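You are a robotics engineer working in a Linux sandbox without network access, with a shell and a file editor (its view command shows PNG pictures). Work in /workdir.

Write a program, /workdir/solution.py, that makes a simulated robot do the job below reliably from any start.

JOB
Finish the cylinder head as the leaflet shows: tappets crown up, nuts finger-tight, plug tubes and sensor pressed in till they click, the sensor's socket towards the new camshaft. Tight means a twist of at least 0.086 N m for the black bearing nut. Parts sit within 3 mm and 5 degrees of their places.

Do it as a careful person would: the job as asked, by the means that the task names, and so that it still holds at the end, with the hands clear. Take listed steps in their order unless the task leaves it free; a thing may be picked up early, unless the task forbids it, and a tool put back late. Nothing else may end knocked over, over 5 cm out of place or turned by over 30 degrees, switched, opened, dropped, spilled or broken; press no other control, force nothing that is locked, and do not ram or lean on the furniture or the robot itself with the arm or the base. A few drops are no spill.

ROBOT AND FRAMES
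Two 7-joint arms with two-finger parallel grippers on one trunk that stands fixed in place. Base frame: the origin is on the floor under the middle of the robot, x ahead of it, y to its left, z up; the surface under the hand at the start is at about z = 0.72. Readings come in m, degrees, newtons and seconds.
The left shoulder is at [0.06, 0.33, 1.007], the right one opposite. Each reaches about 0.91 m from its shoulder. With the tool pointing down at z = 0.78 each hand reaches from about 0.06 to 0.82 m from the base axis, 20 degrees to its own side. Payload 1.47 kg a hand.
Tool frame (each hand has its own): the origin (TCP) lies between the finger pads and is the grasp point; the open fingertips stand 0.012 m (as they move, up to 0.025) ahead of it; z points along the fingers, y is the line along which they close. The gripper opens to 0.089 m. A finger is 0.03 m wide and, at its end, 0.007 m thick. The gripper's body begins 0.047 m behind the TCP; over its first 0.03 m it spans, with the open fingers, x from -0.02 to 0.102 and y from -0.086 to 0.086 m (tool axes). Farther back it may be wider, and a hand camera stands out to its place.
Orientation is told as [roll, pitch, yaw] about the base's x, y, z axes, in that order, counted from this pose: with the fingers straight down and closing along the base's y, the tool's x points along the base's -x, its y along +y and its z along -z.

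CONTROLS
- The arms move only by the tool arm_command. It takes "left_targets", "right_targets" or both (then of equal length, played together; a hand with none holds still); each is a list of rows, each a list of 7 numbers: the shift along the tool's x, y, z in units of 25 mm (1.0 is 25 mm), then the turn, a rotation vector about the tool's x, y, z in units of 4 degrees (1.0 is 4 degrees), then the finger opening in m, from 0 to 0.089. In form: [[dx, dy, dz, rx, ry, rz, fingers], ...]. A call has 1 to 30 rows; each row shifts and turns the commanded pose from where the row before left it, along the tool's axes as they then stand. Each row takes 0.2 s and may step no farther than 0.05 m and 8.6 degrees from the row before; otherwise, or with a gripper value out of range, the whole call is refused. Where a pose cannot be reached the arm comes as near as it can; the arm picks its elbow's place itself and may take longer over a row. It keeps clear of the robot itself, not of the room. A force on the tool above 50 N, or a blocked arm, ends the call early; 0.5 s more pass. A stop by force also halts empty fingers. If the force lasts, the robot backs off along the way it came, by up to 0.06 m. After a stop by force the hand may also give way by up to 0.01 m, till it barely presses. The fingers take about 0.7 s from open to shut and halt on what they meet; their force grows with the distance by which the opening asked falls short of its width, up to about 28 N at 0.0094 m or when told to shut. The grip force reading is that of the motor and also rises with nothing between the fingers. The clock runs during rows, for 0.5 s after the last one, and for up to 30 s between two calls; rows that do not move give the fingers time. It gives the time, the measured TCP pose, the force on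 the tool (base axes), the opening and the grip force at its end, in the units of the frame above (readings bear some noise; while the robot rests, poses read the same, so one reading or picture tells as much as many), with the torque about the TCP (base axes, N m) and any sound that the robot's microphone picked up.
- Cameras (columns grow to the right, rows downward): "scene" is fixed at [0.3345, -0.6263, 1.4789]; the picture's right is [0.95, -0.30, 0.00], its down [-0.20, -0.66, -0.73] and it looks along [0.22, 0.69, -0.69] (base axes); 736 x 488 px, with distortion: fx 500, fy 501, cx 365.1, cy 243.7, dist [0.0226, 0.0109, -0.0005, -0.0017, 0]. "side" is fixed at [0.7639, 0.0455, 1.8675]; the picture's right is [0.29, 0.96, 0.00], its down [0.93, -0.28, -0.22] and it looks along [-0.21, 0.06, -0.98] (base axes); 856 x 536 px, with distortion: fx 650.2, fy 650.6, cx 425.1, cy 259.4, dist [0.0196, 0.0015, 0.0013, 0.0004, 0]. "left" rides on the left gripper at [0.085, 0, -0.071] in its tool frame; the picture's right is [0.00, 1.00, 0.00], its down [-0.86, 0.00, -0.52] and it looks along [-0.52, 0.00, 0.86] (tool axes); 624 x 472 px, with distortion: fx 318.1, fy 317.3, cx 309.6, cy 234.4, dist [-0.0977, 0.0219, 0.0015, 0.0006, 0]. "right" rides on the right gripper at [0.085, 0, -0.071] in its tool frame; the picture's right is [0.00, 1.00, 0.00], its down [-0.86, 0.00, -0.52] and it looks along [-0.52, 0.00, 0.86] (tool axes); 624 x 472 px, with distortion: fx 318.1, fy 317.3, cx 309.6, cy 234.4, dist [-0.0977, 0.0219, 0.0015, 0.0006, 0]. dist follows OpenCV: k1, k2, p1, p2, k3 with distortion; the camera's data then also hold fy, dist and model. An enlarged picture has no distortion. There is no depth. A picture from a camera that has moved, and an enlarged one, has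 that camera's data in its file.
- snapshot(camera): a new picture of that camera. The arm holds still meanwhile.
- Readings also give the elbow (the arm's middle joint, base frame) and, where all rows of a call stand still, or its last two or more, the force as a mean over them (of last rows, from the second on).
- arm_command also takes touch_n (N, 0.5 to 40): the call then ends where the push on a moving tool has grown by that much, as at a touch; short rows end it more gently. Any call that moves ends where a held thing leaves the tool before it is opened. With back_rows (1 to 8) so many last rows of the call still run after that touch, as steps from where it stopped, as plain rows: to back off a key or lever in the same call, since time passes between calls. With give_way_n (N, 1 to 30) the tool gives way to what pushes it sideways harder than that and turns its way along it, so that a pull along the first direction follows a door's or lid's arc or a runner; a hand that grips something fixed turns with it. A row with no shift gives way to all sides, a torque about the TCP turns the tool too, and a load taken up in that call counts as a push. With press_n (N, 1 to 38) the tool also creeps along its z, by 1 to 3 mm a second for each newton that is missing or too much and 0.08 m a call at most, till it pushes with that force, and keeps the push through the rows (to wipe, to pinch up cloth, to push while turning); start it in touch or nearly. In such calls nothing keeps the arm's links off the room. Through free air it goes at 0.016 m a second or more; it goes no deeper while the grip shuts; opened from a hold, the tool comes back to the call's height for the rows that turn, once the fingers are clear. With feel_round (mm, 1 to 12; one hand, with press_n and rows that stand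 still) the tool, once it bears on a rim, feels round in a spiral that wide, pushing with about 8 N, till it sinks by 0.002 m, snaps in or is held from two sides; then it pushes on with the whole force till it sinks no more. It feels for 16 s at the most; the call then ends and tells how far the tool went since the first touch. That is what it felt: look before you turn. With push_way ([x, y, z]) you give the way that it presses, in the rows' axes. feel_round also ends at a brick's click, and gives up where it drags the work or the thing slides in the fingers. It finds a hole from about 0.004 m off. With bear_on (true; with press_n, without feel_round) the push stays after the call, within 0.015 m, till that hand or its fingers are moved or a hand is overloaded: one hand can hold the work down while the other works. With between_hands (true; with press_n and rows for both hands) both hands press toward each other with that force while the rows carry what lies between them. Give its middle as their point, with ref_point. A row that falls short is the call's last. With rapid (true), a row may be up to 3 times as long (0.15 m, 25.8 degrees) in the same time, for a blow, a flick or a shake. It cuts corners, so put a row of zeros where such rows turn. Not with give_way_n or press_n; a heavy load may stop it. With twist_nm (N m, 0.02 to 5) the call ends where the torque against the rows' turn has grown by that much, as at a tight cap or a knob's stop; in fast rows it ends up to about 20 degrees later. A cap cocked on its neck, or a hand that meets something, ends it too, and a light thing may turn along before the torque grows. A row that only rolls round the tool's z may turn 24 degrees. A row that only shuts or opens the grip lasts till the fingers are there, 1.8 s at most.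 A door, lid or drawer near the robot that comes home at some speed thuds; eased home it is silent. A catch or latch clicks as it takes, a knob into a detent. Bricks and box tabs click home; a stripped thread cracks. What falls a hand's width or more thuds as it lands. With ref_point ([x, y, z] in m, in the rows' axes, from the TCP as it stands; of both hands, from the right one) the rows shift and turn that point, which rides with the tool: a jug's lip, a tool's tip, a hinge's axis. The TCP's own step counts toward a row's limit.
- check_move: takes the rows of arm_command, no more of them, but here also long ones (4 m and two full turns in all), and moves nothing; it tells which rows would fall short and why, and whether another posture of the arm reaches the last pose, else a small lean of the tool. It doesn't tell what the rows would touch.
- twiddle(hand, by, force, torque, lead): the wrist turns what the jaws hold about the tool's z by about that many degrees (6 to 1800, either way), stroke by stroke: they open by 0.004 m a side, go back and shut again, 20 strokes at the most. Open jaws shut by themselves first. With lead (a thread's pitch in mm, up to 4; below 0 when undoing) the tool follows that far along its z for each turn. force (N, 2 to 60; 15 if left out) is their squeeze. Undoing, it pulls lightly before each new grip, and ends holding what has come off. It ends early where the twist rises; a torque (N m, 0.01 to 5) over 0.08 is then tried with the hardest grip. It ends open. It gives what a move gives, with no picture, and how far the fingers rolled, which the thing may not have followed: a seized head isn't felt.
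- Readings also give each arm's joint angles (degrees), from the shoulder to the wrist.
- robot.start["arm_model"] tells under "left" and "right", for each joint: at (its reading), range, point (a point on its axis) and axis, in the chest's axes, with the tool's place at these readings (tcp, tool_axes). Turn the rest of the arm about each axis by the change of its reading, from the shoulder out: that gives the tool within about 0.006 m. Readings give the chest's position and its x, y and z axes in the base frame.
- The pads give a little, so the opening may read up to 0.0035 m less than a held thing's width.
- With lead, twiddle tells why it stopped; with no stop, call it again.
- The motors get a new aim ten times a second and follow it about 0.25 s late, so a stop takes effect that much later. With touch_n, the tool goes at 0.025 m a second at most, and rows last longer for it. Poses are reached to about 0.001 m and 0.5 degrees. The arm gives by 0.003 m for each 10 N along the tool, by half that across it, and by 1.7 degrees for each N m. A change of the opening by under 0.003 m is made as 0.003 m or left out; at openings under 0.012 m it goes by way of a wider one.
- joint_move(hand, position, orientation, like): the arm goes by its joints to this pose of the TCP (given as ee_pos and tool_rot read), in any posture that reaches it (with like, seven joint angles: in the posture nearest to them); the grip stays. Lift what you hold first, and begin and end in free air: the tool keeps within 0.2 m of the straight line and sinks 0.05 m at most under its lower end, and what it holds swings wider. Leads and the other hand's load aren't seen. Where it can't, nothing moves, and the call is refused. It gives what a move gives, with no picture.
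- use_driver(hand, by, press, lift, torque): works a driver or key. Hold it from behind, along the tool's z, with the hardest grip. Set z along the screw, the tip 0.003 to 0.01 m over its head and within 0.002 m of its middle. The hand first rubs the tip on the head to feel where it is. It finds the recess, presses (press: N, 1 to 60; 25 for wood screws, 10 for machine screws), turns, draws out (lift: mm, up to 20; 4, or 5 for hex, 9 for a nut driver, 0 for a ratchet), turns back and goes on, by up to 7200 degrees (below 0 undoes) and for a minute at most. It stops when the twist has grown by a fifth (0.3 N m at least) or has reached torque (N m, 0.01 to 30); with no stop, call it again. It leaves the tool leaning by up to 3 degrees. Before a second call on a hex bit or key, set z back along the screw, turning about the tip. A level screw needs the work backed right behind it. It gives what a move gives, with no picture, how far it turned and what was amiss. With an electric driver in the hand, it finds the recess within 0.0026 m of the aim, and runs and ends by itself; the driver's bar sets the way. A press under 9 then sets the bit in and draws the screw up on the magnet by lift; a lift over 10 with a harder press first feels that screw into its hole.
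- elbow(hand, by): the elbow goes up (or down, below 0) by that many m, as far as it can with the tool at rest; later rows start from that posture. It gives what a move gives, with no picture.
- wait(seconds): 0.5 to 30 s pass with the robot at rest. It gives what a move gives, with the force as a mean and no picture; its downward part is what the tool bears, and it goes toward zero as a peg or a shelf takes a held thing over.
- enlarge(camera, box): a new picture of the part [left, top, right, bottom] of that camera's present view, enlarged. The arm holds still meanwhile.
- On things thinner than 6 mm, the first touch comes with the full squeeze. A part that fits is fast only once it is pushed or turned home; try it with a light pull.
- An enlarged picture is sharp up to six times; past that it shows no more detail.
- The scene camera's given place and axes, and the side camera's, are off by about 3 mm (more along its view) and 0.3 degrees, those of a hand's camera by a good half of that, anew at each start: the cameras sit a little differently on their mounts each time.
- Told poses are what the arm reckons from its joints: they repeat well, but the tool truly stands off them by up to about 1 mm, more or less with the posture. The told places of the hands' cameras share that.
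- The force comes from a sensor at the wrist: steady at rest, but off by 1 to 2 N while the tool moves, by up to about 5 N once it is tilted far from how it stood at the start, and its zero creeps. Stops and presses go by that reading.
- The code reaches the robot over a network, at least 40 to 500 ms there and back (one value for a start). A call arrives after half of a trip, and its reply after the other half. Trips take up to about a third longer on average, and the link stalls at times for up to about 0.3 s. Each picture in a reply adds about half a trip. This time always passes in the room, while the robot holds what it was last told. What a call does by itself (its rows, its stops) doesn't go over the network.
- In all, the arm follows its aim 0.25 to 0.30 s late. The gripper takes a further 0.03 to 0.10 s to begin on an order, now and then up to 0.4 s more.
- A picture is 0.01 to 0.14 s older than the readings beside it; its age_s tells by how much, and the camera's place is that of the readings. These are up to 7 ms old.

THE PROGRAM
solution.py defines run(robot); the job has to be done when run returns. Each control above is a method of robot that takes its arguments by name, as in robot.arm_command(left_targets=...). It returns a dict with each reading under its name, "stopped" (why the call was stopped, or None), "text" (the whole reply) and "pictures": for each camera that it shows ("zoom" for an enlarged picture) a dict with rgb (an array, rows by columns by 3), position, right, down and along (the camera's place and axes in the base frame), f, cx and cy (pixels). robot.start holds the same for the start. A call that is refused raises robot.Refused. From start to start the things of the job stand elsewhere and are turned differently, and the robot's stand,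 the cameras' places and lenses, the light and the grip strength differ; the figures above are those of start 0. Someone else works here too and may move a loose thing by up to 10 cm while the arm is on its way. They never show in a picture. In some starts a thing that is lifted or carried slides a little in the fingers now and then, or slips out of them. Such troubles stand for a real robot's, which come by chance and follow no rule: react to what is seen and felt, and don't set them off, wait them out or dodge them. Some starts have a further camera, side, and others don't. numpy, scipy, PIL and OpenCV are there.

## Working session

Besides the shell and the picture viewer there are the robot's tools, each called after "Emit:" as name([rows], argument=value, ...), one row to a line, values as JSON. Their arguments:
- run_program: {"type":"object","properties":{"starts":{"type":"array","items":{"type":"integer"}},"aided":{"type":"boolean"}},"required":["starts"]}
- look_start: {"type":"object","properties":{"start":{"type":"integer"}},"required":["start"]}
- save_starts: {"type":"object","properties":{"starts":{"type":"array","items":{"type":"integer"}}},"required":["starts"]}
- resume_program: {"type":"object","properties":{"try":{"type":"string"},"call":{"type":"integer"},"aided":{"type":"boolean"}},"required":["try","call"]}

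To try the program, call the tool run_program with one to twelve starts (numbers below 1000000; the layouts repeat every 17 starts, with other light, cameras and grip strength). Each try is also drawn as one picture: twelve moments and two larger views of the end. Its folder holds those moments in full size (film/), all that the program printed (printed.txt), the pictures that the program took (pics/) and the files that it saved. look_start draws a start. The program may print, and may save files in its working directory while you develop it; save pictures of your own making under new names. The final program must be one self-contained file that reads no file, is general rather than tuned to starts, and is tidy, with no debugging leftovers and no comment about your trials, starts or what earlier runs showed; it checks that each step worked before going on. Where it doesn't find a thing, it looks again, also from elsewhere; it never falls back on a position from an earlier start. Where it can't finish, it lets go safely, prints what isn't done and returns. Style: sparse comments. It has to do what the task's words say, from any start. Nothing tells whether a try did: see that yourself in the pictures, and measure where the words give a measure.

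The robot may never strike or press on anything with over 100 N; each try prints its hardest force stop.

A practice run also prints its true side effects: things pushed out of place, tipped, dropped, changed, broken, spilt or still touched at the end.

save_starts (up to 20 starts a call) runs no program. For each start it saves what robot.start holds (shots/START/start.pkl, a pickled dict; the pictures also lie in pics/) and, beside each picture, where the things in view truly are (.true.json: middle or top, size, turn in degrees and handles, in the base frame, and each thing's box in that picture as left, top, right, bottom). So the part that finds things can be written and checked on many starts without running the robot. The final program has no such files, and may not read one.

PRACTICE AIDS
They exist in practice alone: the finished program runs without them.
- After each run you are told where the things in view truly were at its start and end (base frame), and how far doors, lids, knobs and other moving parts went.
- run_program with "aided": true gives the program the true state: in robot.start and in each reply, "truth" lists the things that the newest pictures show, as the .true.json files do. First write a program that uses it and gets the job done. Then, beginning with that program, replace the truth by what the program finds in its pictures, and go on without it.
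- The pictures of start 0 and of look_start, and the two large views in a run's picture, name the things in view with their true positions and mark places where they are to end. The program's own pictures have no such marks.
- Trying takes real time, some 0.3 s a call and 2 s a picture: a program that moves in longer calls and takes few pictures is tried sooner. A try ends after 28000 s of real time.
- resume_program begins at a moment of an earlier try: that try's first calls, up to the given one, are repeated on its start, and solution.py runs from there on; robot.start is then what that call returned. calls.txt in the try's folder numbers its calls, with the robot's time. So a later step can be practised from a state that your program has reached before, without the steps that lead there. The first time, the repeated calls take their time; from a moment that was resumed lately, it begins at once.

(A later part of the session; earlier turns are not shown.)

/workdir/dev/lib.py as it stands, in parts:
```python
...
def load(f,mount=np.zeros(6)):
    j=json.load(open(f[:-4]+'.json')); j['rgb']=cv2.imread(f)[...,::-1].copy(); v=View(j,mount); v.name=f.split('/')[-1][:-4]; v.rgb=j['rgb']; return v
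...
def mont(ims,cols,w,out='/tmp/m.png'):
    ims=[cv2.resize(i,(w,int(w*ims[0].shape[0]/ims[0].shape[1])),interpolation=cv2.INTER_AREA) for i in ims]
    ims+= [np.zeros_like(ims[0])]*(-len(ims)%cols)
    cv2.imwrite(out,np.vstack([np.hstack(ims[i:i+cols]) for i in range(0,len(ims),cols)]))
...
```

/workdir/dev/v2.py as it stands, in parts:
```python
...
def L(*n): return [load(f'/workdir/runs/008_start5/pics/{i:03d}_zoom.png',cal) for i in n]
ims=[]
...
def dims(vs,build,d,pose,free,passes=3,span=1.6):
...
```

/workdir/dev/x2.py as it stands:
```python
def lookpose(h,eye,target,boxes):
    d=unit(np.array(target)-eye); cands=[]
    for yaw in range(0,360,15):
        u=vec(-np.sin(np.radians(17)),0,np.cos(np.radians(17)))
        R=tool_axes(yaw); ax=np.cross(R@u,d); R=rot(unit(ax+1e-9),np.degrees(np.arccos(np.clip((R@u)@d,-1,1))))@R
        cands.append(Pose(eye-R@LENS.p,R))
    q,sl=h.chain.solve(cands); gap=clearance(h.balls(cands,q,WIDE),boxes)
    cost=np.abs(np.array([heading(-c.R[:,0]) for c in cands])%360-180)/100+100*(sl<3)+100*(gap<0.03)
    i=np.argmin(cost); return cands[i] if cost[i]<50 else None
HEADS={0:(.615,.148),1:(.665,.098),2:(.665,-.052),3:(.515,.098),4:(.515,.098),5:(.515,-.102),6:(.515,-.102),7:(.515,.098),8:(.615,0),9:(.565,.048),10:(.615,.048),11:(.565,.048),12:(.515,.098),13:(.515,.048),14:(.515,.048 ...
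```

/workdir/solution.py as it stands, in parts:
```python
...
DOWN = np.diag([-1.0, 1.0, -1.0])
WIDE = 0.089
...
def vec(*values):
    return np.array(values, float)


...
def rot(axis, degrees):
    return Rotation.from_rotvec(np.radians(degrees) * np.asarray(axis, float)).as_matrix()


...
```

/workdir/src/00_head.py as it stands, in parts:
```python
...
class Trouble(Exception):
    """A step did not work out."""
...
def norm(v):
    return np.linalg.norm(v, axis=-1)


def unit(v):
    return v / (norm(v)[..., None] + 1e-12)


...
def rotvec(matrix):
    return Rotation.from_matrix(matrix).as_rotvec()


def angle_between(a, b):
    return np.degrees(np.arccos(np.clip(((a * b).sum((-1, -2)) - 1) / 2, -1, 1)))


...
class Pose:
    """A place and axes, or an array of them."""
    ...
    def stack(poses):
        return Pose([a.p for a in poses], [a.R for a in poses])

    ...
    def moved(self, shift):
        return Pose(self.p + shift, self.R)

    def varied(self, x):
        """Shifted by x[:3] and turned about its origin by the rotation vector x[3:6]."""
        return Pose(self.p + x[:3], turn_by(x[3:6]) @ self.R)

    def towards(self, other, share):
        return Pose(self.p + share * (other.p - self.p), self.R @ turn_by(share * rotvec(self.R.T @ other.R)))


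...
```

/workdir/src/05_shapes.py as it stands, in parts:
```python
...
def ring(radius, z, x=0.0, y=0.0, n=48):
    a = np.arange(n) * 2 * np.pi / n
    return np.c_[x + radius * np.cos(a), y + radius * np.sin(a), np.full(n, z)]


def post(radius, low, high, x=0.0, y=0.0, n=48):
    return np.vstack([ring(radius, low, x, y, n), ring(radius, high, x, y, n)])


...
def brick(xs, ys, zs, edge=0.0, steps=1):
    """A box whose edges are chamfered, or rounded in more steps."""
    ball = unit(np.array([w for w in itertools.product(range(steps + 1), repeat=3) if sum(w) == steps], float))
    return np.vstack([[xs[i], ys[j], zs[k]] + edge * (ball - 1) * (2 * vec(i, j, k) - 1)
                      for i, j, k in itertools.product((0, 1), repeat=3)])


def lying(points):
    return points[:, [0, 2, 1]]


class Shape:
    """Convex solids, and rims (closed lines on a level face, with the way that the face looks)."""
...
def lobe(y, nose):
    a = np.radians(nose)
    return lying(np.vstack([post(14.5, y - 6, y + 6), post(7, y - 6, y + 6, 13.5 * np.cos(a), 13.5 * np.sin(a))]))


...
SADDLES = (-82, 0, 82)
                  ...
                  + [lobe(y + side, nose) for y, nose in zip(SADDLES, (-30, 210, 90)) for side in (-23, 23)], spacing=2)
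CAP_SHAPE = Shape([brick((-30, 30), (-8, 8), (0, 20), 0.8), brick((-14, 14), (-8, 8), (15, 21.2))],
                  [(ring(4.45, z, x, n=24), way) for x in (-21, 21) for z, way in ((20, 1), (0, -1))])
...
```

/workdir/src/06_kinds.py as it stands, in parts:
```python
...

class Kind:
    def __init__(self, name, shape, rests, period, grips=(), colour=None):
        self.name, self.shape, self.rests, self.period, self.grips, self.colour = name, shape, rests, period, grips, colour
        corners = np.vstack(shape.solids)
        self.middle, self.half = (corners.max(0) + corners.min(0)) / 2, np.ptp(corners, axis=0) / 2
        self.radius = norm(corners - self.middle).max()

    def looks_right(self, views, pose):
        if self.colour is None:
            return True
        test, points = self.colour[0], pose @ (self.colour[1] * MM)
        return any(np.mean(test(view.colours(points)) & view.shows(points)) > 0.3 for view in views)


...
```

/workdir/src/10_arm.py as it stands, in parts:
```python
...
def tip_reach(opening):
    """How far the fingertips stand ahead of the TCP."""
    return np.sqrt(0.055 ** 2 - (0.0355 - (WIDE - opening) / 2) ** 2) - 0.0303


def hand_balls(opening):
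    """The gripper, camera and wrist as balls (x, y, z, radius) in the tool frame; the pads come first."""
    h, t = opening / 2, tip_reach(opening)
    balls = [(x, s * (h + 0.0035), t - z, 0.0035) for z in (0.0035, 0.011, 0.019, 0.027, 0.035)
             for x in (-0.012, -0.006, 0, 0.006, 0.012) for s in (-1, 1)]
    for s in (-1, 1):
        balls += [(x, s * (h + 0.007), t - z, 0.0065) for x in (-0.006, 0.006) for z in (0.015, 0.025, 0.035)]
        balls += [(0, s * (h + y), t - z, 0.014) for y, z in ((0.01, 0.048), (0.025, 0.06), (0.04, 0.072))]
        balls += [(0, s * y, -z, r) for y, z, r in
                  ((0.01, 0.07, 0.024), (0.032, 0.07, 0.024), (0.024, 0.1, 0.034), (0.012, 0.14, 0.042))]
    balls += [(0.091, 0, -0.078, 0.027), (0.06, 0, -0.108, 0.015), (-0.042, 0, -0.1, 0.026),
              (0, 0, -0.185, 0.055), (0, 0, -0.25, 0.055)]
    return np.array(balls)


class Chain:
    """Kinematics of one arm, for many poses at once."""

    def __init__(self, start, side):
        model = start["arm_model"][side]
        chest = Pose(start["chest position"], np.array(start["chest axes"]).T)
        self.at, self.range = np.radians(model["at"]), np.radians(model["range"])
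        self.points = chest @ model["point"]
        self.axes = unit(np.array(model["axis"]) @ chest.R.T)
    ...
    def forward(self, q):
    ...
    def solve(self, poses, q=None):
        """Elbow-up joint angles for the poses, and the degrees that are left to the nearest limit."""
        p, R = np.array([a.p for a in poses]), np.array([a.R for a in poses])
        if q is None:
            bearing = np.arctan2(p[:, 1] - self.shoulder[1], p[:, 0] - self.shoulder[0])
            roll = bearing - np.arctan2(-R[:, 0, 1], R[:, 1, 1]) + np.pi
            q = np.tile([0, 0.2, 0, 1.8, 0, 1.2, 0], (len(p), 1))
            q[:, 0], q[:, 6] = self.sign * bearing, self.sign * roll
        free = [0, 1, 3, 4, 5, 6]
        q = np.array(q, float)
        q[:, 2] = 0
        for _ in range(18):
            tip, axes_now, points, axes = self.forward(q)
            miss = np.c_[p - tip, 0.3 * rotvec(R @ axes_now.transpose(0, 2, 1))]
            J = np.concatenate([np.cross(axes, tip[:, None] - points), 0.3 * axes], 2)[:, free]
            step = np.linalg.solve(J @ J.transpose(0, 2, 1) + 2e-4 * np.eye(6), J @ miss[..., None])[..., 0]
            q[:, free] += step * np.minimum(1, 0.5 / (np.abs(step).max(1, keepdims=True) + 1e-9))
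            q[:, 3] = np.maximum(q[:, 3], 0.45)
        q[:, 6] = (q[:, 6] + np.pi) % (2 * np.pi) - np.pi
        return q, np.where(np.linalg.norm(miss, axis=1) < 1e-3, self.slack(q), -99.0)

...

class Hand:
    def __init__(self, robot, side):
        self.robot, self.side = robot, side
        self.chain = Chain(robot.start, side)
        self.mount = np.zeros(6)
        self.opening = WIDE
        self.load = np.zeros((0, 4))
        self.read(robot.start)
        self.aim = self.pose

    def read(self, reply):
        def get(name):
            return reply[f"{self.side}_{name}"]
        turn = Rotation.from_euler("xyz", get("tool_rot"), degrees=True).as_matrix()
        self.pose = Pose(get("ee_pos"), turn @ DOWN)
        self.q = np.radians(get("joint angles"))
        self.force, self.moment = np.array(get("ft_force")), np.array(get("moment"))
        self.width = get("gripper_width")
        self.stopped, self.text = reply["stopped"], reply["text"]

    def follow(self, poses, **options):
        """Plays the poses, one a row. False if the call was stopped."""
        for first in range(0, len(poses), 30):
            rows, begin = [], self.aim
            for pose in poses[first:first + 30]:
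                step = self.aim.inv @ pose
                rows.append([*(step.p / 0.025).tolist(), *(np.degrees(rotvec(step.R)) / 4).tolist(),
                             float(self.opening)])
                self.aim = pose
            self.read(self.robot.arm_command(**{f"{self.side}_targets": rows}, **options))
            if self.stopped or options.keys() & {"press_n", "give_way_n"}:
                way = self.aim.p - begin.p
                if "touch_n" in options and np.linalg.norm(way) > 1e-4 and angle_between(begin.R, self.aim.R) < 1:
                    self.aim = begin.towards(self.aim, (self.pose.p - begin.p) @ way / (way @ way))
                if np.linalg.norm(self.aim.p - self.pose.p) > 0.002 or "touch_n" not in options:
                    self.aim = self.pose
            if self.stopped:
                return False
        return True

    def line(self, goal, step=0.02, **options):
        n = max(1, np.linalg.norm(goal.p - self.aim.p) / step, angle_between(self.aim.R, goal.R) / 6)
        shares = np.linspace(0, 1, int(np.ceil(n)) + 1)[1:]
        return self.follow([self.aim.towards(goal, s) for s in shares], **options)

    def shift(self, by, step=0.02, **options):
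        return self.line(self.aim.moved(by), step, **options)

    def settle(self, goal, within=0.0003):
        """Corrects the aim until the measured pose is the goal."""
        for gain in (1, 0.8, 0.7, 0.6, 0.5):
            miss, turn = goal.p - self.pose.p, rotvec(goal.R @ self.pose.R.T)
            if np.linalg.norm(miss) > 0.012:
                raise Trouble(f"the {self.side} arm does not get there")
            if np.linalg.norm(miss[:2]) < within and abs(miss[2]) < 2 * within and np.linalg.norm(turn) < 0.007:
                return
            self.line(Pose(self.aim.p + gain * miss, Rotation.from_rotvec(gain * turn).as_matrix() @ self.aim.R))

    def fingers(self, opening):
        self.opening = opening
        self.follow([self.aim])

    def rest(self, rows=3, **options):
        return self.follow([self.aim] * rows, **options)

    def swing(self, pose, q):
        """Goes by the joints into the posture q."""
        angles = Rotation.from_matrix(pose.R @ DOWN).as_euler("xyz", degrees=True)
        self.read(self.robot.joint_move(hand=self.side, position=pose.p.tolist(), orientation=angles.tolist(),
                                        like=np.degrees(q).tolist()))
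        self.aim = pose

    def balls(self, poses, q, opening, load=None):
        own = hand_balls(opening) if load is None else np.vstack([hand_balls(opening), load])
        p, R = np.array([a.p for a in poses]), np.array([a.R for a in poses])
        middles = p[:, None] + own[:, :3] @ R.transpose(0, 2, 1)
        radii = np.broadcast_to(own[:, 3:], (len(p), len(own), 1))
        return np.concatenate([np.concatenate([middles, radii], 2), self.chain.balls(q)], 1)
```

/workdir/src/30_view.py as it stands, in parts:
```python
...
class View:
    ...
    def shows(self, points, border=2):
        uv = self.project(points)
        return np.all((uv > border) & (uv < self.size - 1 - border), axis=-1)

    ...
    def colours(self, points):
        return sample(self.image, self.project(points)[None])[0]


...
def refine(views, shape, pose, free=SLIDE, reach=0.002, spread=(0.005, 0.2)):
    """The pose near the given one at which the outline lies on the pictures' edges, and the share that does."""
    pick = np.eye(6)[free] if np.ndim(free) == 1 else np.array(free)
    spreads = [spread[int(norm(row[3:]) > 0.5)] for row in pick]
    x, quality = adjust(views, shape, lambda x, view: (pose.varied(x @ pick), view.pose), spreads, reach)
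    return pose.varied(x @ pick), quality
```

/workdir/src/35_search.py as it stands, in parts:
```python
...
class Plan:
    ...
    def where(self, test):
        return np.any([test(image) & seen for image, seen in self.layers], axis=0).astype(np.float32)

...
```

```bash
cd /workdir/dev && cat > v4.py <<'EOF'
from v2 import *
vs=L(125,126,127,133,134,135,141,142,143)
def build(r,e0,e1,R,s0,s1,cr,c0,c1,jr,jw,b,w,a,nr,nd,n0,n1,n2):
    def lobe(y,n):
        t=np.radians(n); return lying(np.vstack([post(b,y-w,y+w),post(nr,y-w,y+w,nd*np.cos(t),nd*np.sin(t))]))
    return Shape([lying(post(*k)) for k in ((r,e0,e1),(R,s0,s1),(cr,82-c1,82-c0),(cr,82+c0,82+c1))]+[lying(post(jr,y-jw,y+jw)) for y in SADDLES]+[lobe(y+s,n*5) for y,n in zip(SADDLES,(n0,n1,n2)) for s in (-a,a)],spacing=2)
p,q=refine(vs,CAM_SHAPE,Pose([.327,-.102,.751],rot(Y,-5)),FREE,0.003); print(p.p*1000,np.degrees(rotvec(p.R)),q)
p=dims(vs,build,dict(r=11,e0=-140,e1=160,R=24,s0=158,s1=166,cr=14.5,c0=9,c1=11,jr=12,jw=9,b=14.5,w=6,a=23,nr=7,nd=13.5,n0=-6,n1=42,n2=18),p,FREE,passes=2)
print(np.degrees(rotvec(p.R)))
mont([ims[i] for i in (0,1,2,6,7,8)],3,620)
EOF
rm -f /tmp/m.png; time python3 v4.py
```

```text
[ 326.13 -102.95  751.94] [ 0.13  5.01 -0.07] 0.49614748844894246Traceback (most recent call last):
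  File "/workdir/dev/v4.py", line 8, in <module>
    p=dims(vs,build,dict(r=11,e0=-140,e1=160,R=24,s0=158,s1=166,cr=14.5,c0=9,c1=11,jr=12,jw=9,b=14.5,w=6,a=23,nr=7,nd=13.5,n0=-6,n1=42,n2=18),p,FREE,passes=2)
  File "/workdir/dev/v2.py", line 15, in dims
    d[k]=round(float(c[int(np.argmax([score(vs,build(**{**d,k:x}),pose) for x in c]))]),2)
                                               ~~~~~^^^^^^^^^^^^^
  File "/workdir/dev/v4.py", line 6, in build
    return Shape([lying(post(*k)) for k in ((r,e0,e1),(R,s0,s1),(cr,82-c1,82-c0),(cr,82+c0,82+c1))]+[lying(post(jr,y-jw,y+jw)) for y in SADDLES]+[lobe(y+s,n*5) for y,n in zip(SADDLES,(n0,n1,n2)) for s in (-a,a)],spacing=2)
  File "solution.py", line 128, in __init__
  File "scipy/spatial/_qhull.pyx", line 2492, in scipy.spatial._qhull.ConvexHull.__init__
  File "scipy/spatial/_qhull.pyx", line 356, in scipy.spatial._qhull._Qhull.__init__
scipy.spatial._qhull.QhullError: QH6154 Qhull precision error: Initial simplex is flat (facet 1 is coplanar with the interior point)

While executing:  | qhull i Qt
Options selected for Qhull 2020.2.r 2020/08/31:
  run-id 870084344  incidence  Qtriangulate  _pre-merge  _zero-centrum
  _max-width 0.029  Error-roundoff 8.3e-17  _one-merge 5.8e-16
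  _near-inside 2.9e-15  Visible-distance 1.7e-16  U-max-coplanar 1.7e-16
  Width-outside 3.3e-16  _wide-facet 1e-15  _maxoutside 6.7e-16

The input to qhull appears to be less than 3 dimensional, or a
computation has overflowed.

Qhull could not construct a clearly convex simplex from points:
- p12(v4): 8.9e-19 0.071 0.015
- p36(v3): -2.7e-18 0.071 -0.015
- p0(v2): 0.015 0.071     0
- p24(v1): -0.015 0.071 1.8e-18

The center point is coplanar with a facet, or a vertex is coplanar
with a neighboring facet.  The maximum round off error for
computing distances is 8.3e-17.  The center point, facets and distances
to the center point are as follows:

center point -4.337e-19   0.0714 4.439e-19

facet p36 p0 p24 distance=    0
facet p12 p0 p24 distance=    0
facet p12 p36 p24 distance=    0
facet p12 p36 p0 distance=    0

These points either have a maximum or minimum x-coordinate, or
they maximize the determinant for k coordinates.  Trial points
are first selected from points that maximize a coordinate.

The min and max coordinates for each dimension are:
  0:   -0.0145    0.0145  difference= 0.029
  1:    0.0714    0.0714  difference=    0
  2:   -0.0145    0.0145  difference= 0.029

If the input should be full dimensional, you have several options that
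may determine an initial simplex:
  - use 'QJ'  to joggle the input and make it full dimensional
  - use 'QbB' to scale the points to the unit cube
  - use 'QR0' to randomly rotate the input for different maximum points
  - use 'Qs'  to search all points for the initial simplex
  - use 'En'  to specify a maximum roundoff error less than 8.3e-17.
  - trace execution with 'T3' to see the determinant for each point.

If the input is lower dimensional:
  - use 'QJ' to joggle the input and make it full dimensional
  - use 'Qbk:0Bk:0' to delete coordinate k from the input.  You should
    pick the coordinate with the least range.  The hull will have the
    correct topology.
  - determine the flat containing the points, rotate the points
    into a coordinate plane, and delete the other coordinates.
  - add one or more points to make the input full dimensional.


real	0m40.256s
user	0m40.230s
sys	0m0.153s
```

View /tmp/m.png

```text
The path /tmp/m.png does not exist. Please provide a valid path.
```

```bash
cd /workdir/dev && sed -i 's/(cr,82-c1,82-c0),(cr,82+c0,82+c1)/(cr,82-c0-c1,82-c0),(cr,82+c0,82+c0+c1)/; s/c0=9,c1=11/c0=9,c1=2/; s/vs=L(125,126,127,133,134,135,141,142,143)/vs=L(125,126,127,141,142,143)/; s/(0,1,2,6,7,8)/range(6)/' v4.py && time python3 v4.py 2>&1 | tail -4
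```

```text
[ 326.09 -102.98  752.19] [ 0.35  5.92 -0.02] 0.497023436995343
{'r': 11.0, 'e0': -138.9, 'e1': 161.2, 'R': 24.0, 's0': 158.1, 's1': 163.8, 'cr': 14.4, 'c0': 10.0, 'c1': 2.8, 'jr': 11.8, 'jw': 8.8, 'b': 14.7, 'w': 5.8, 'a': 23.0, 'nr': 7.5, 'nd': 13.9, 'n0': -5.8, 'n1': 42.4, 'n2': 18.8} [ 326.07 -102.98  752.03] 0.58
[ 0.1   7.56 -0.05]
real	2m25.374s
user	2m25.154s
sys	0m0.390s
```

View /tmp/m.png

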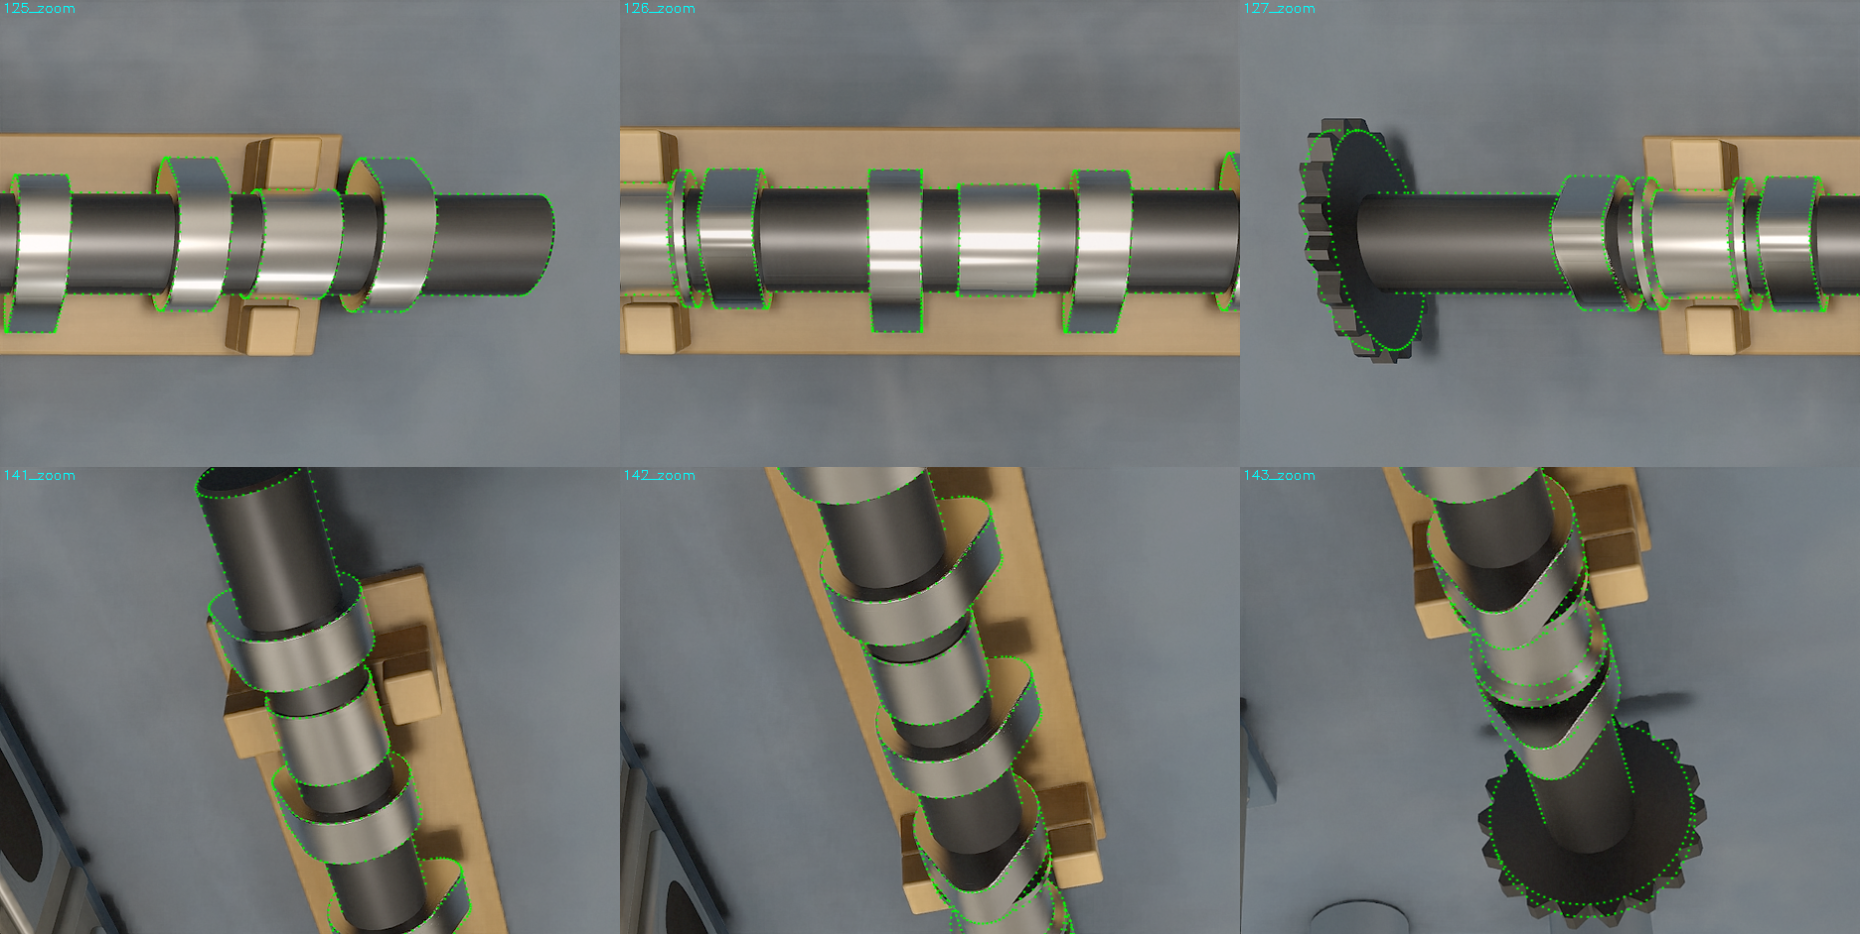

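```bash
cd /workdir && python3 - <<'EOF'
import json,glob
for s in range(17):
    for f in glob.glob(f'shots/{s}/pics/*scene.true.json'):
        for k in json.load(open(f))['things']:
            if 'cams' in k['name'] and (s in (0,2,6,13) or k['tilt']!=5): print(s,k)
s=open('src/05_shapes.py').read()
a=s.index('CAM_SHAPE'); b=s.index('CAP_SHAPE')
s=s[:a]+'''CAM_SHAPE = Shape([lying(post(*size, n=32)) for size in ((11, -139, 160), (24, 158, 165), (14.4, 69.3, 72), (14.4, 92, 94.7),
                                                          *[(11.8, y - 9, y + 9) for y in SADDLES])]
                  + [lobe(y + side, nose) for y, nose in zip(SADDLES, (-30, 210, 90)) for side in (-23, 23)], spacing=2.5)
'''+s[b:]
s=s.replace("post(14.5, y - 6, y + 6), post(7, y - 6, y + 6, 13.5 * np.cos(a), 13.5 * np.sin(a))","post(14.7, y - 6, y + 6, n=32), post(7.5, y - 6, y + 6, 14 * np.cos(a), 14 * np.sin(a), 32)")
open('src/05_shapes.py','w').write(s)
EOF
```

```text
0 {'name': 'inlet camshaft', 'centre': [0.427, 0.161, 0.75], 'size': [0.306, 0.052, 0.053], 'yaw': -90.0, 'tilt': 5, 'foot_top_z': [0.721, 0.779], 'box': [274, 188, 321, 296]}
2 {'name': 'inlet camshaft', 'centre': [0.809, -0.029, 0.74], 'size': [0.306, 0.052, 0.053], 'yaw': 88.0, 'tilt': 5, 'foot_top_z': [0.705, 0.775], 'box': [311, 175, 396, 247]}
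6 {'name': 'inlet camshaft', 'centre': [0.287, 0.008, 0.74], 'size': [0.306, 0.052, 0.053], 'yaw': 87.0, 'tilt': 8, 'foot_top_z': [0.704, 0.776], 'box': [208, 174, 238, 283]}
13 {'name': 'inlet camshaft', 'centre': [0.327, 0.182, 0.749], 'size': [0.306, 0.052, 0.053], 'yaw': -91.0, 'tilt': 1, 'foot_top_z': [0.72, 0.777], 'box': [221, 153, 267, 237]}
```

```bash
cd /workdir && python3 - <<'EOF'
s=open('src/10_arm.py').read()
a=s.index('def hand_balls'); b=s.index('class Chain')
s=s[:a]+'''def hand_balls(opening, closing_to=None):
    """The gripper, camera and wrist as balls (x, y, z, radius) in the tool frame; the tips' corners come first."""
    h, t = opening / 2, tip_reach(closing_to or opening)
    balls = [(x, s * (h + y), t, 0) for x in (-0.015, 0.015) for y in (0, 0.007) for s in (-1, 1)]
    for s in (-1, 1):
        balls += [(x, s * (h + 0.0035), t - z, 0.0035) for z in (0.0035, 0.011, 0.019, 0.027, 0.035)
                  for x in (-0.0115, -0.006, 0, 0.006, 0.0115)]
        balls += [(x, s * (h + 0.007), t - z, 0.0065) for x in (-0.006, 0.006) for z in (0.015, 0.025, 0.035)]
        balls += [(0, s * (h + y), t - z, 0.014) for y, z in ((0.01, 0.048), (0.025, 0.06), (0.04, 0.072))]
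        balls += [(0, s * y, -z, r) for y, z, r in
                  ((0.01, 0.07, 0.024), (0.032, 0.07, 0.024), (0.024, 0.1, 0.034), (0.012, 0.14, 0.042))]
    balls += [(0.091, 0, -0.078, 0.027), (0.06, 0, -0.108, 0.015), (-0.042, 0, -0.1, 0.026),
              (0, 0, -0.185, 0.055), (0, 0, -0.25, 0.055)]
    return np.array(balls)


def placed(balls, poses):
    middles = poses @ balls[:, :3]
    return np.concatenate([middles, np.broadcast_to(balls[:, 3:], (*middles.shape[:-1], 1))], -1)


def finger_shape(opening):
    h, t = opening / 2 / MM, tip_reach(opening) / MM
    return Shape([np.array([(x, s * (h + y), t - z) for x in (-15.5, 15.5) for y, z in ((0, -0.5), (8, -0.5), (0, 70), (45, 70))])
                  for s in (-1, 1)], spacing=50)


'''+s[b:]
s=s.replace("p, R = np.array([a.p for a in poses]), np.array([a.R for a in poses])\n        if q is None","p, R = poses.p, poses.R\n        if q is None")
s=s.replace("np.where(np.linalg.norm(miss, axis=1) < 1e-3","np.where(norm(miss) < 1e-3")
s=s[:s.index('class Hand:')]+'''class Hand:
    def __init__(self, robot, side):
        self.robot, self.side = robot, side
        self.chain = Chain(robot.start, side)
        self.mount = np.zeros(6)
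        self.opening = WIDE
        self.held = self.grip = None
        self.read(robot.start)
        self.aim = self.pose

    def read(self, reply):
        def get(name):
            return reply[f"{self.side}_{name}"]
        turn = Rotation.from_euler("xyz", get("tool_rot"), degrees=True).as_matrix()
        self.pose = Pose(get("ee_pos"), turn @ DOWN)
        self.q = np.radians(get("joint angles"))
        self.force, self.moment = np.array(get("ft_force")), np.array(get("moment"))
        self.width = get("gripper_width")
        self.stopped, self.text = reply["stopped"], reply["text"]

    def follow(self, poses, **options):
        """Plays the poses, one a row. False if the call was stopped."""
        for first in range(0, len(poses), 30):
            rows, begin = [], self.aim
            for pose in poses[first:first + 30]:
                step = self.aim.inv @ pose
                rows.append([*(step.p / 0.025).tolist(), *(np.degrees(rotvec(step.R)) / 4).tolist(),
                             float(self.opening)])
                self.aim = pose
            self.read(self.robot.arm_command(**{f"{self.side}_targets": rows}, **options))
            if self.stopped or options.keys() & {"press_n", "give_way_n"}:
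                way = self.aim.p - begin.p
                if "touch_n" in options and norm(way) > 1e-4 and angle_between(begin.R, self.aim.R) < 1:
                    self.aim = begin.towards(self.aim, (self.pose.p - begin.p) @ way / (way @ way))
                if norm(self.aim.p - self.pose.p) > 0.002 or "touch_n" not in options:
                    self.aim = self.pose
            if self.stopped:
                return False
        return True

    def line(self, goal, step=0.02, **options):
        return self.follow(between(self.aim, goal, step) or [goal], **options)

    def shift(self, by, step=0.02, **options):
        return self.line(self.aim.moved(by), step, **options)

    def settle(self, goal, within=0.0003):
        """Corrects the aim until the measured pose is the goal."""
        for gain in (1, 0.8, 0.7, 0.6, 0.5):
            miss, turn = goal.p - self.pose.p, rotvec(goal.R @ self.pose.R.T)
            if norm(miss) > 0.012:
                raise Trouble(f"the {self.side} arm does not get there")
            if norm(miss[:2]) < within and abs(miss[2]) < 2 * within and norm(turn) < 0.007:
                return
            self.line(self.aim.varied(gain * np.r_[miss, turn]))

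    def fingers(self, opening):
        self.opening = opening
        self.follow([self.aim])

    def rest(self, rows=3, **options):
        return self.follow([self.aim] * rows, **options)

    def swing(self, pose):
        """Goes by the joints into the elbow-up posture."""
        angles = Rotation.from_matrix(pose.R @ DOWN).as_euler("xyz", degrees=True)
        like = np.degrees(self.chain.solve(pose[None])[0][0])
        self.read(self.robot.joint_move(hand=self.side, position=pose.p.tolist(), orientation=angles.tolist(),
                                        like=like.tolist()))
        self.aim = pose

    def balls(self, poses, q):
        own = hand_balls(max(self.opening, self.width))
        if self.held:
            own = np.vstack([own, placed(self.held.kind.balls, self.grip.inv)])
        return np.concatenate([placed(own, poses), self.chain.balls(q)], 1)
'''
open('src/10_arm.py','w').write(s)
EOF
cat > src/20_room.py <<'EOF'


# ---------------------------------------------------------------- keeping clear

def body(corners, frame=Pose()):
    """The box round the corners (mm), or the upright cylinder if they lie in one: (frame, half sizes, rounding)."""
    middle, half = (corners.max(0) + corners.min(0)) / 2 * MM, np.ptp(corners, axis=0) / 2 * MM
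    is_round = norm(corners[:, :2] * MM - middle[:2]).max() < 1.01 * half[:2].min()
    return frame @ Pose(middle), half, half[:2].min() * is_round


def clearance(balls, bodies):
    """For each set of balls, the smallest gap to any of the bodies, up to 0.04 m."""
    gaps = np.full(balls.shape[:2], 0.04)
    low, high = balls[..., :3] - balls[..., 3:] - 0.04, balls[..., :3] + balls[..., 3:] + 0.04
    lowest, highest = low.min(0), high.max(0)
    for frame, half, rounding in bodies:
        extent = np.abs(frame.R) @ half
        near = np.all((frame.p + extent > lowest) & (frame.p - extent < highest), axis=1)
        if near.any():
            d = np.abs((balls[:, near, :3] - frame.p) @ frame.R) - half
            side = d[..., :2] + rounding
            d = np.stack([norm(np.maximum(side, 0)) + np.minimum(side.max(2), 0) - rounding, d[..., 2]], 2)
            gaps[:, near] = np.minimum(gaps[:, near], norm(np.maximum(d, 0)) + np.minimum(d.max(2), 0) - balls[:, near, 3])
    return gaps.min(1)


def between(a, b, step=0.02):
    n = int(np.ceil(max(norm(b.p - a.p) / step, angle_between(a.R, b.R) / 6) - 1e-4))
    return [a.towards(b, s) for s in np.linspace(0, 1, n + 1)[1:]]


def sweep(chain, q0, q1):
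    """Rows that take the arm through its joints from one posture to another, easing in and out."""
    fine = q0 + np.linspace(0, 1, 120)[:, None] * (q1 - q0)
    p, R = chain.forward(fine)[:2]
    cost = np.r_[0, np.cumsum(np.maximum(norm(np.diff(p, axis=0)) / 0.04, angle_between(R[:-1], R[1:]) / 7.5))]
    marks = np.linspace(0, cost[-1], int(np.ceil(cost[-1])) + 1)
    marks = np.unique(np.r_[marks[1:], marks[min(1, len(marks) - 1)] / 3, max(0, cost[-1] - 0.3)])
    q = q0 + np.interp(marks, cost, np.linspace(0, 1, 120))[:, None] * (q1 - q0)
    return [Pose(*pose) for pose in zip(*chain.forward(q)[:2])], q


def plan_route(hand, goal, bodies):
    """Up, across and down to the goal, as low as keeps clear; None if there is no such way."""
    chain, begin = hand.chain, hand.aim
    ends, slack = chain.solve(Pose.stack([begin, goal]))
    if slack[1] < -3:
        return None
    if abs(ends[0, 6] - hand.q[6]) > 4:
        ends[0, 6] += 2 * np.pi * np.sign(hand.q[6] - ends[0, 6])
    room = clearance(hand.balls(Pose.stack([begin, goal]), ends), bodies)

    def raised(pose, height, inwards):
        pull = unit((chain.shoulder - pose.p) * [1, 1, 0]) * inwards
        return pose.moved(Z * max(0, height - pose.p[2]) + pull)

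    for height, inwards in itertools.product(np.arange(0.78, 1.25, 0.03), (0, 0.05, -0.05)):
        first, last = raised(begin, height, inwards), raised(goal, height, inwards)
        rise, fall = between(begin, first, 0.03) or [begin], [last] + between(last, goal, 0.03)
        q, slack = chain.solve(Pose.stack(rise + fall), [ends[0]] * len(rise) + [ends[1]] * len(fall))
        q[:len(rise), 6] += 2 * np.pi * np.round((ends[0, 6] - q[:len(rise), 6]) / (2 * np.pi))
        if slack[:len(rise)].min() < -50 or slack[len(rise):].min() < -4 or np.ptp(q[len(rise):, 6]) > 2:
            continue
        across, q_across = sweep(chain, q[len(rise) - 1], q[len(rise)])
        poses = rise + across + fall[1:]
        path, q = Pose.stack(poses), np.vstack([q[:len(rise)], q_across, q[len(rise) + 1:]])
        away = np.array([norm(path.p - e.p) + 0.002 * angle_between(path.R, e.R) for e in (begin, goal)]).T
        wanted = np.minimum(0.02, (np.minimum(room, 0.012) - 0.002 + 0.2 * np.maximum(0, away - 0.04)).min(1))
        if np.all(clearance(hand.balls(path, q), bodies) >= wanted):
            return poses
    return None
EOF
python3 - <<'EOF'
s=open('/workdir/src/06_kinds.py').read()
s=s[:s.index('class Kind')]+'''def grasps(middle, closing, approach, width, face, leans=range(0, 360, 15), shifts=(0, -4, 4, -8, 8), enough=14):
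    """Ways to take two faces (half sizes, mm) between the pads: tool poses in the part's frame, widths and costs."""
    axes = np.array([np.cross(closing, approach), closing, approach]).T
    spots = np.array([(x, 0, z) for x in np.arange(-face[0], face[0] + 0.1) for z in np.arange(-face[1], face[1] + 0.1)])
    rows = []
    for lean in leans:
        turn = rot(Y, lean)
        x, _, z = (spots @ turn).T
        for shift, depth in itertools.product(shifts, np.arange(z.min() + 4, min(z.min() + 36, z.max() + 9), 1.5)):
            covered = (np.abs(x - shift) < 14.5) & (z < depth) & (z > depth - 28)
            span = norm(np.ptp(spots[covered], axis=0)) if covered.any() else 0
            if span >= 4:
                off_middle = norm(spots[covered].mean(0)) + norm(vec(x[covered].mean() - shift, z[covered].mean() - depth + 9))
                tip = vec(shift, 0, depth - tip_reach(width * MM) / MM)
                rows.append((vec(*middle) * MM + axes @ turn @ tip * MM, axes @ turn, width * MM,
                             6 * (1 - min(span / enough, 1)) + 0.06 * off_middle + 0.05 * abs(shift)))
    return rows


class Kind:
    """period: after how many degrees about its z the part looks the same (0: always)."""

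    def __init__(self, name, shape, rests, period, ways=(), colour=None):
        self.name, self.shape, self.rests, self.period, self.colour = name, shape, rests, period, colour
        corners = np.vstack(shape.solids)
        self.middle, half = (corners.max(0) + corners.min(0)) / 2, np.ptp(corners, axis=0) / 2
        self.radius = norm(corners - self.middle).max()
        thick, long = np.sort(half)[1], np.eye(3)[half.argmax()] * half.max()
        self.balls = np.array([[*(self.middle + s * long * (1 - 0.7 * thick / half.max())), 1.1 * thick]
                               for s in np.linspace(-1, 1, 1 + int(2 * half.max() / thick))])
        self.alike = Pose(R=rot(Z, np.arange(0, 360, period or 15)))
        if ways:
            p, R, self.widths, self.costs = map(np.array, zip(*ways))
            self.grasps = Pose(p, R)

    def looks_right(self, views, pose):
        if self.colour is None:
            return True
        test, points = self.colour[0], pose @ (self.colour[1] * MM)
        return any(np.mean(test(view.colours(points)) & view.shows(points)) > 0.3 for view in views)


TAPPET = Kind("tappet", TAPPET_SHAPE, [rest(0), rest(14, (Y, 90))], 0, grasps((0, 0, 12), Y, -Z, 28, (0, 11), enough=10))
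SENSOR = Kind("sensor", SENSOR_SHAPE, [rest(11, (X, 90)), rest(11, (X, -90)), rest(15.3, (X, 180)), rest(12, (Y, 90))], 360,
              [way for s in (1, -1) for way in grasps((0, 0, 7.6), s * Y, -Z, 22, (10, 6), enough=20)
               + grasps((-7.2, 0, 7.6), s * X, -Z, 38.4, (6, 4))],
              (is_blue, brick((-24, -17), (-3, 3), (5, 10))))
CAMSHAFT = Kind("camshaft", CAM_SHAPE, [rest(30), rest(20, (X, 2.5))], 360,
                [way for s in (1, -1) for roll in (0, -10, 10, -20, 20)
                 for way in grasps((0, 41, 0), rot(Y, roll) @ X * s, rot(Y, roll) @ -Z, 30, (14, 3), (0,), (0,))])
CAP = Kind("bearing cap", CAP_SHAPE, [rest(0), rest(8, (X, 90)), rest(21.2, (X, 180))], 180,
           grasps((0, 0, 10), X, -Z, 60, (7, 9), enough=18) + grasps((0, 0, 10), Y, -Z, 16, (20, 9), enough=30))
NUT = Kind("nut", NUT_SHAPE, [rest(0), rest(11, (X, 180)), rest(8.2, (Z, 30), (Y, 99))], 60,
           grasps((0, 0, 7), Y, -Z, 13, (3, 4), enough=9))
TUBE = Kind("plug tube", TUBE_SHAPE, [rest(12.4, (Y, 88.6)), rest(0), rest(64, (X, 180))], 0,
            grasps((0, 0, 34), Y, -Z, 25, (0, 30), enough=20) + grasps((0, 0, 32), Z, -X, 64, (8, 8), (0,)),
            (is_red, ring(12, 61, n=12)))
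BLOCK = Kind("block", BLOCK_SHAPE, [rest(0)], 90, colour=(is_wood, ring(14, 20, n=12)))
'''
open('/workdir/src/25_kinds.py','w').write(s)
import os; os.remove('/workdir/src/06_kinds.py')
EOF
cd dev; python3 -c "
import time;t=time.time()
from lib import *
print(time.time()-t,[(k.name,len(k.costs),len(k.balls)) for k in (TAPPET,SENSOR,CAMSHAFT,CAP,NUT,TUBE)])"
```

```text
1.6680216789245605 [('tappet', 1563, 3), ('sensor', 7040, 3), ('camshaft', 80, 13), ('bearing cap', 4658, 6), ('nut', 1150, 3), ('plug tube', 2082, 5)]
```

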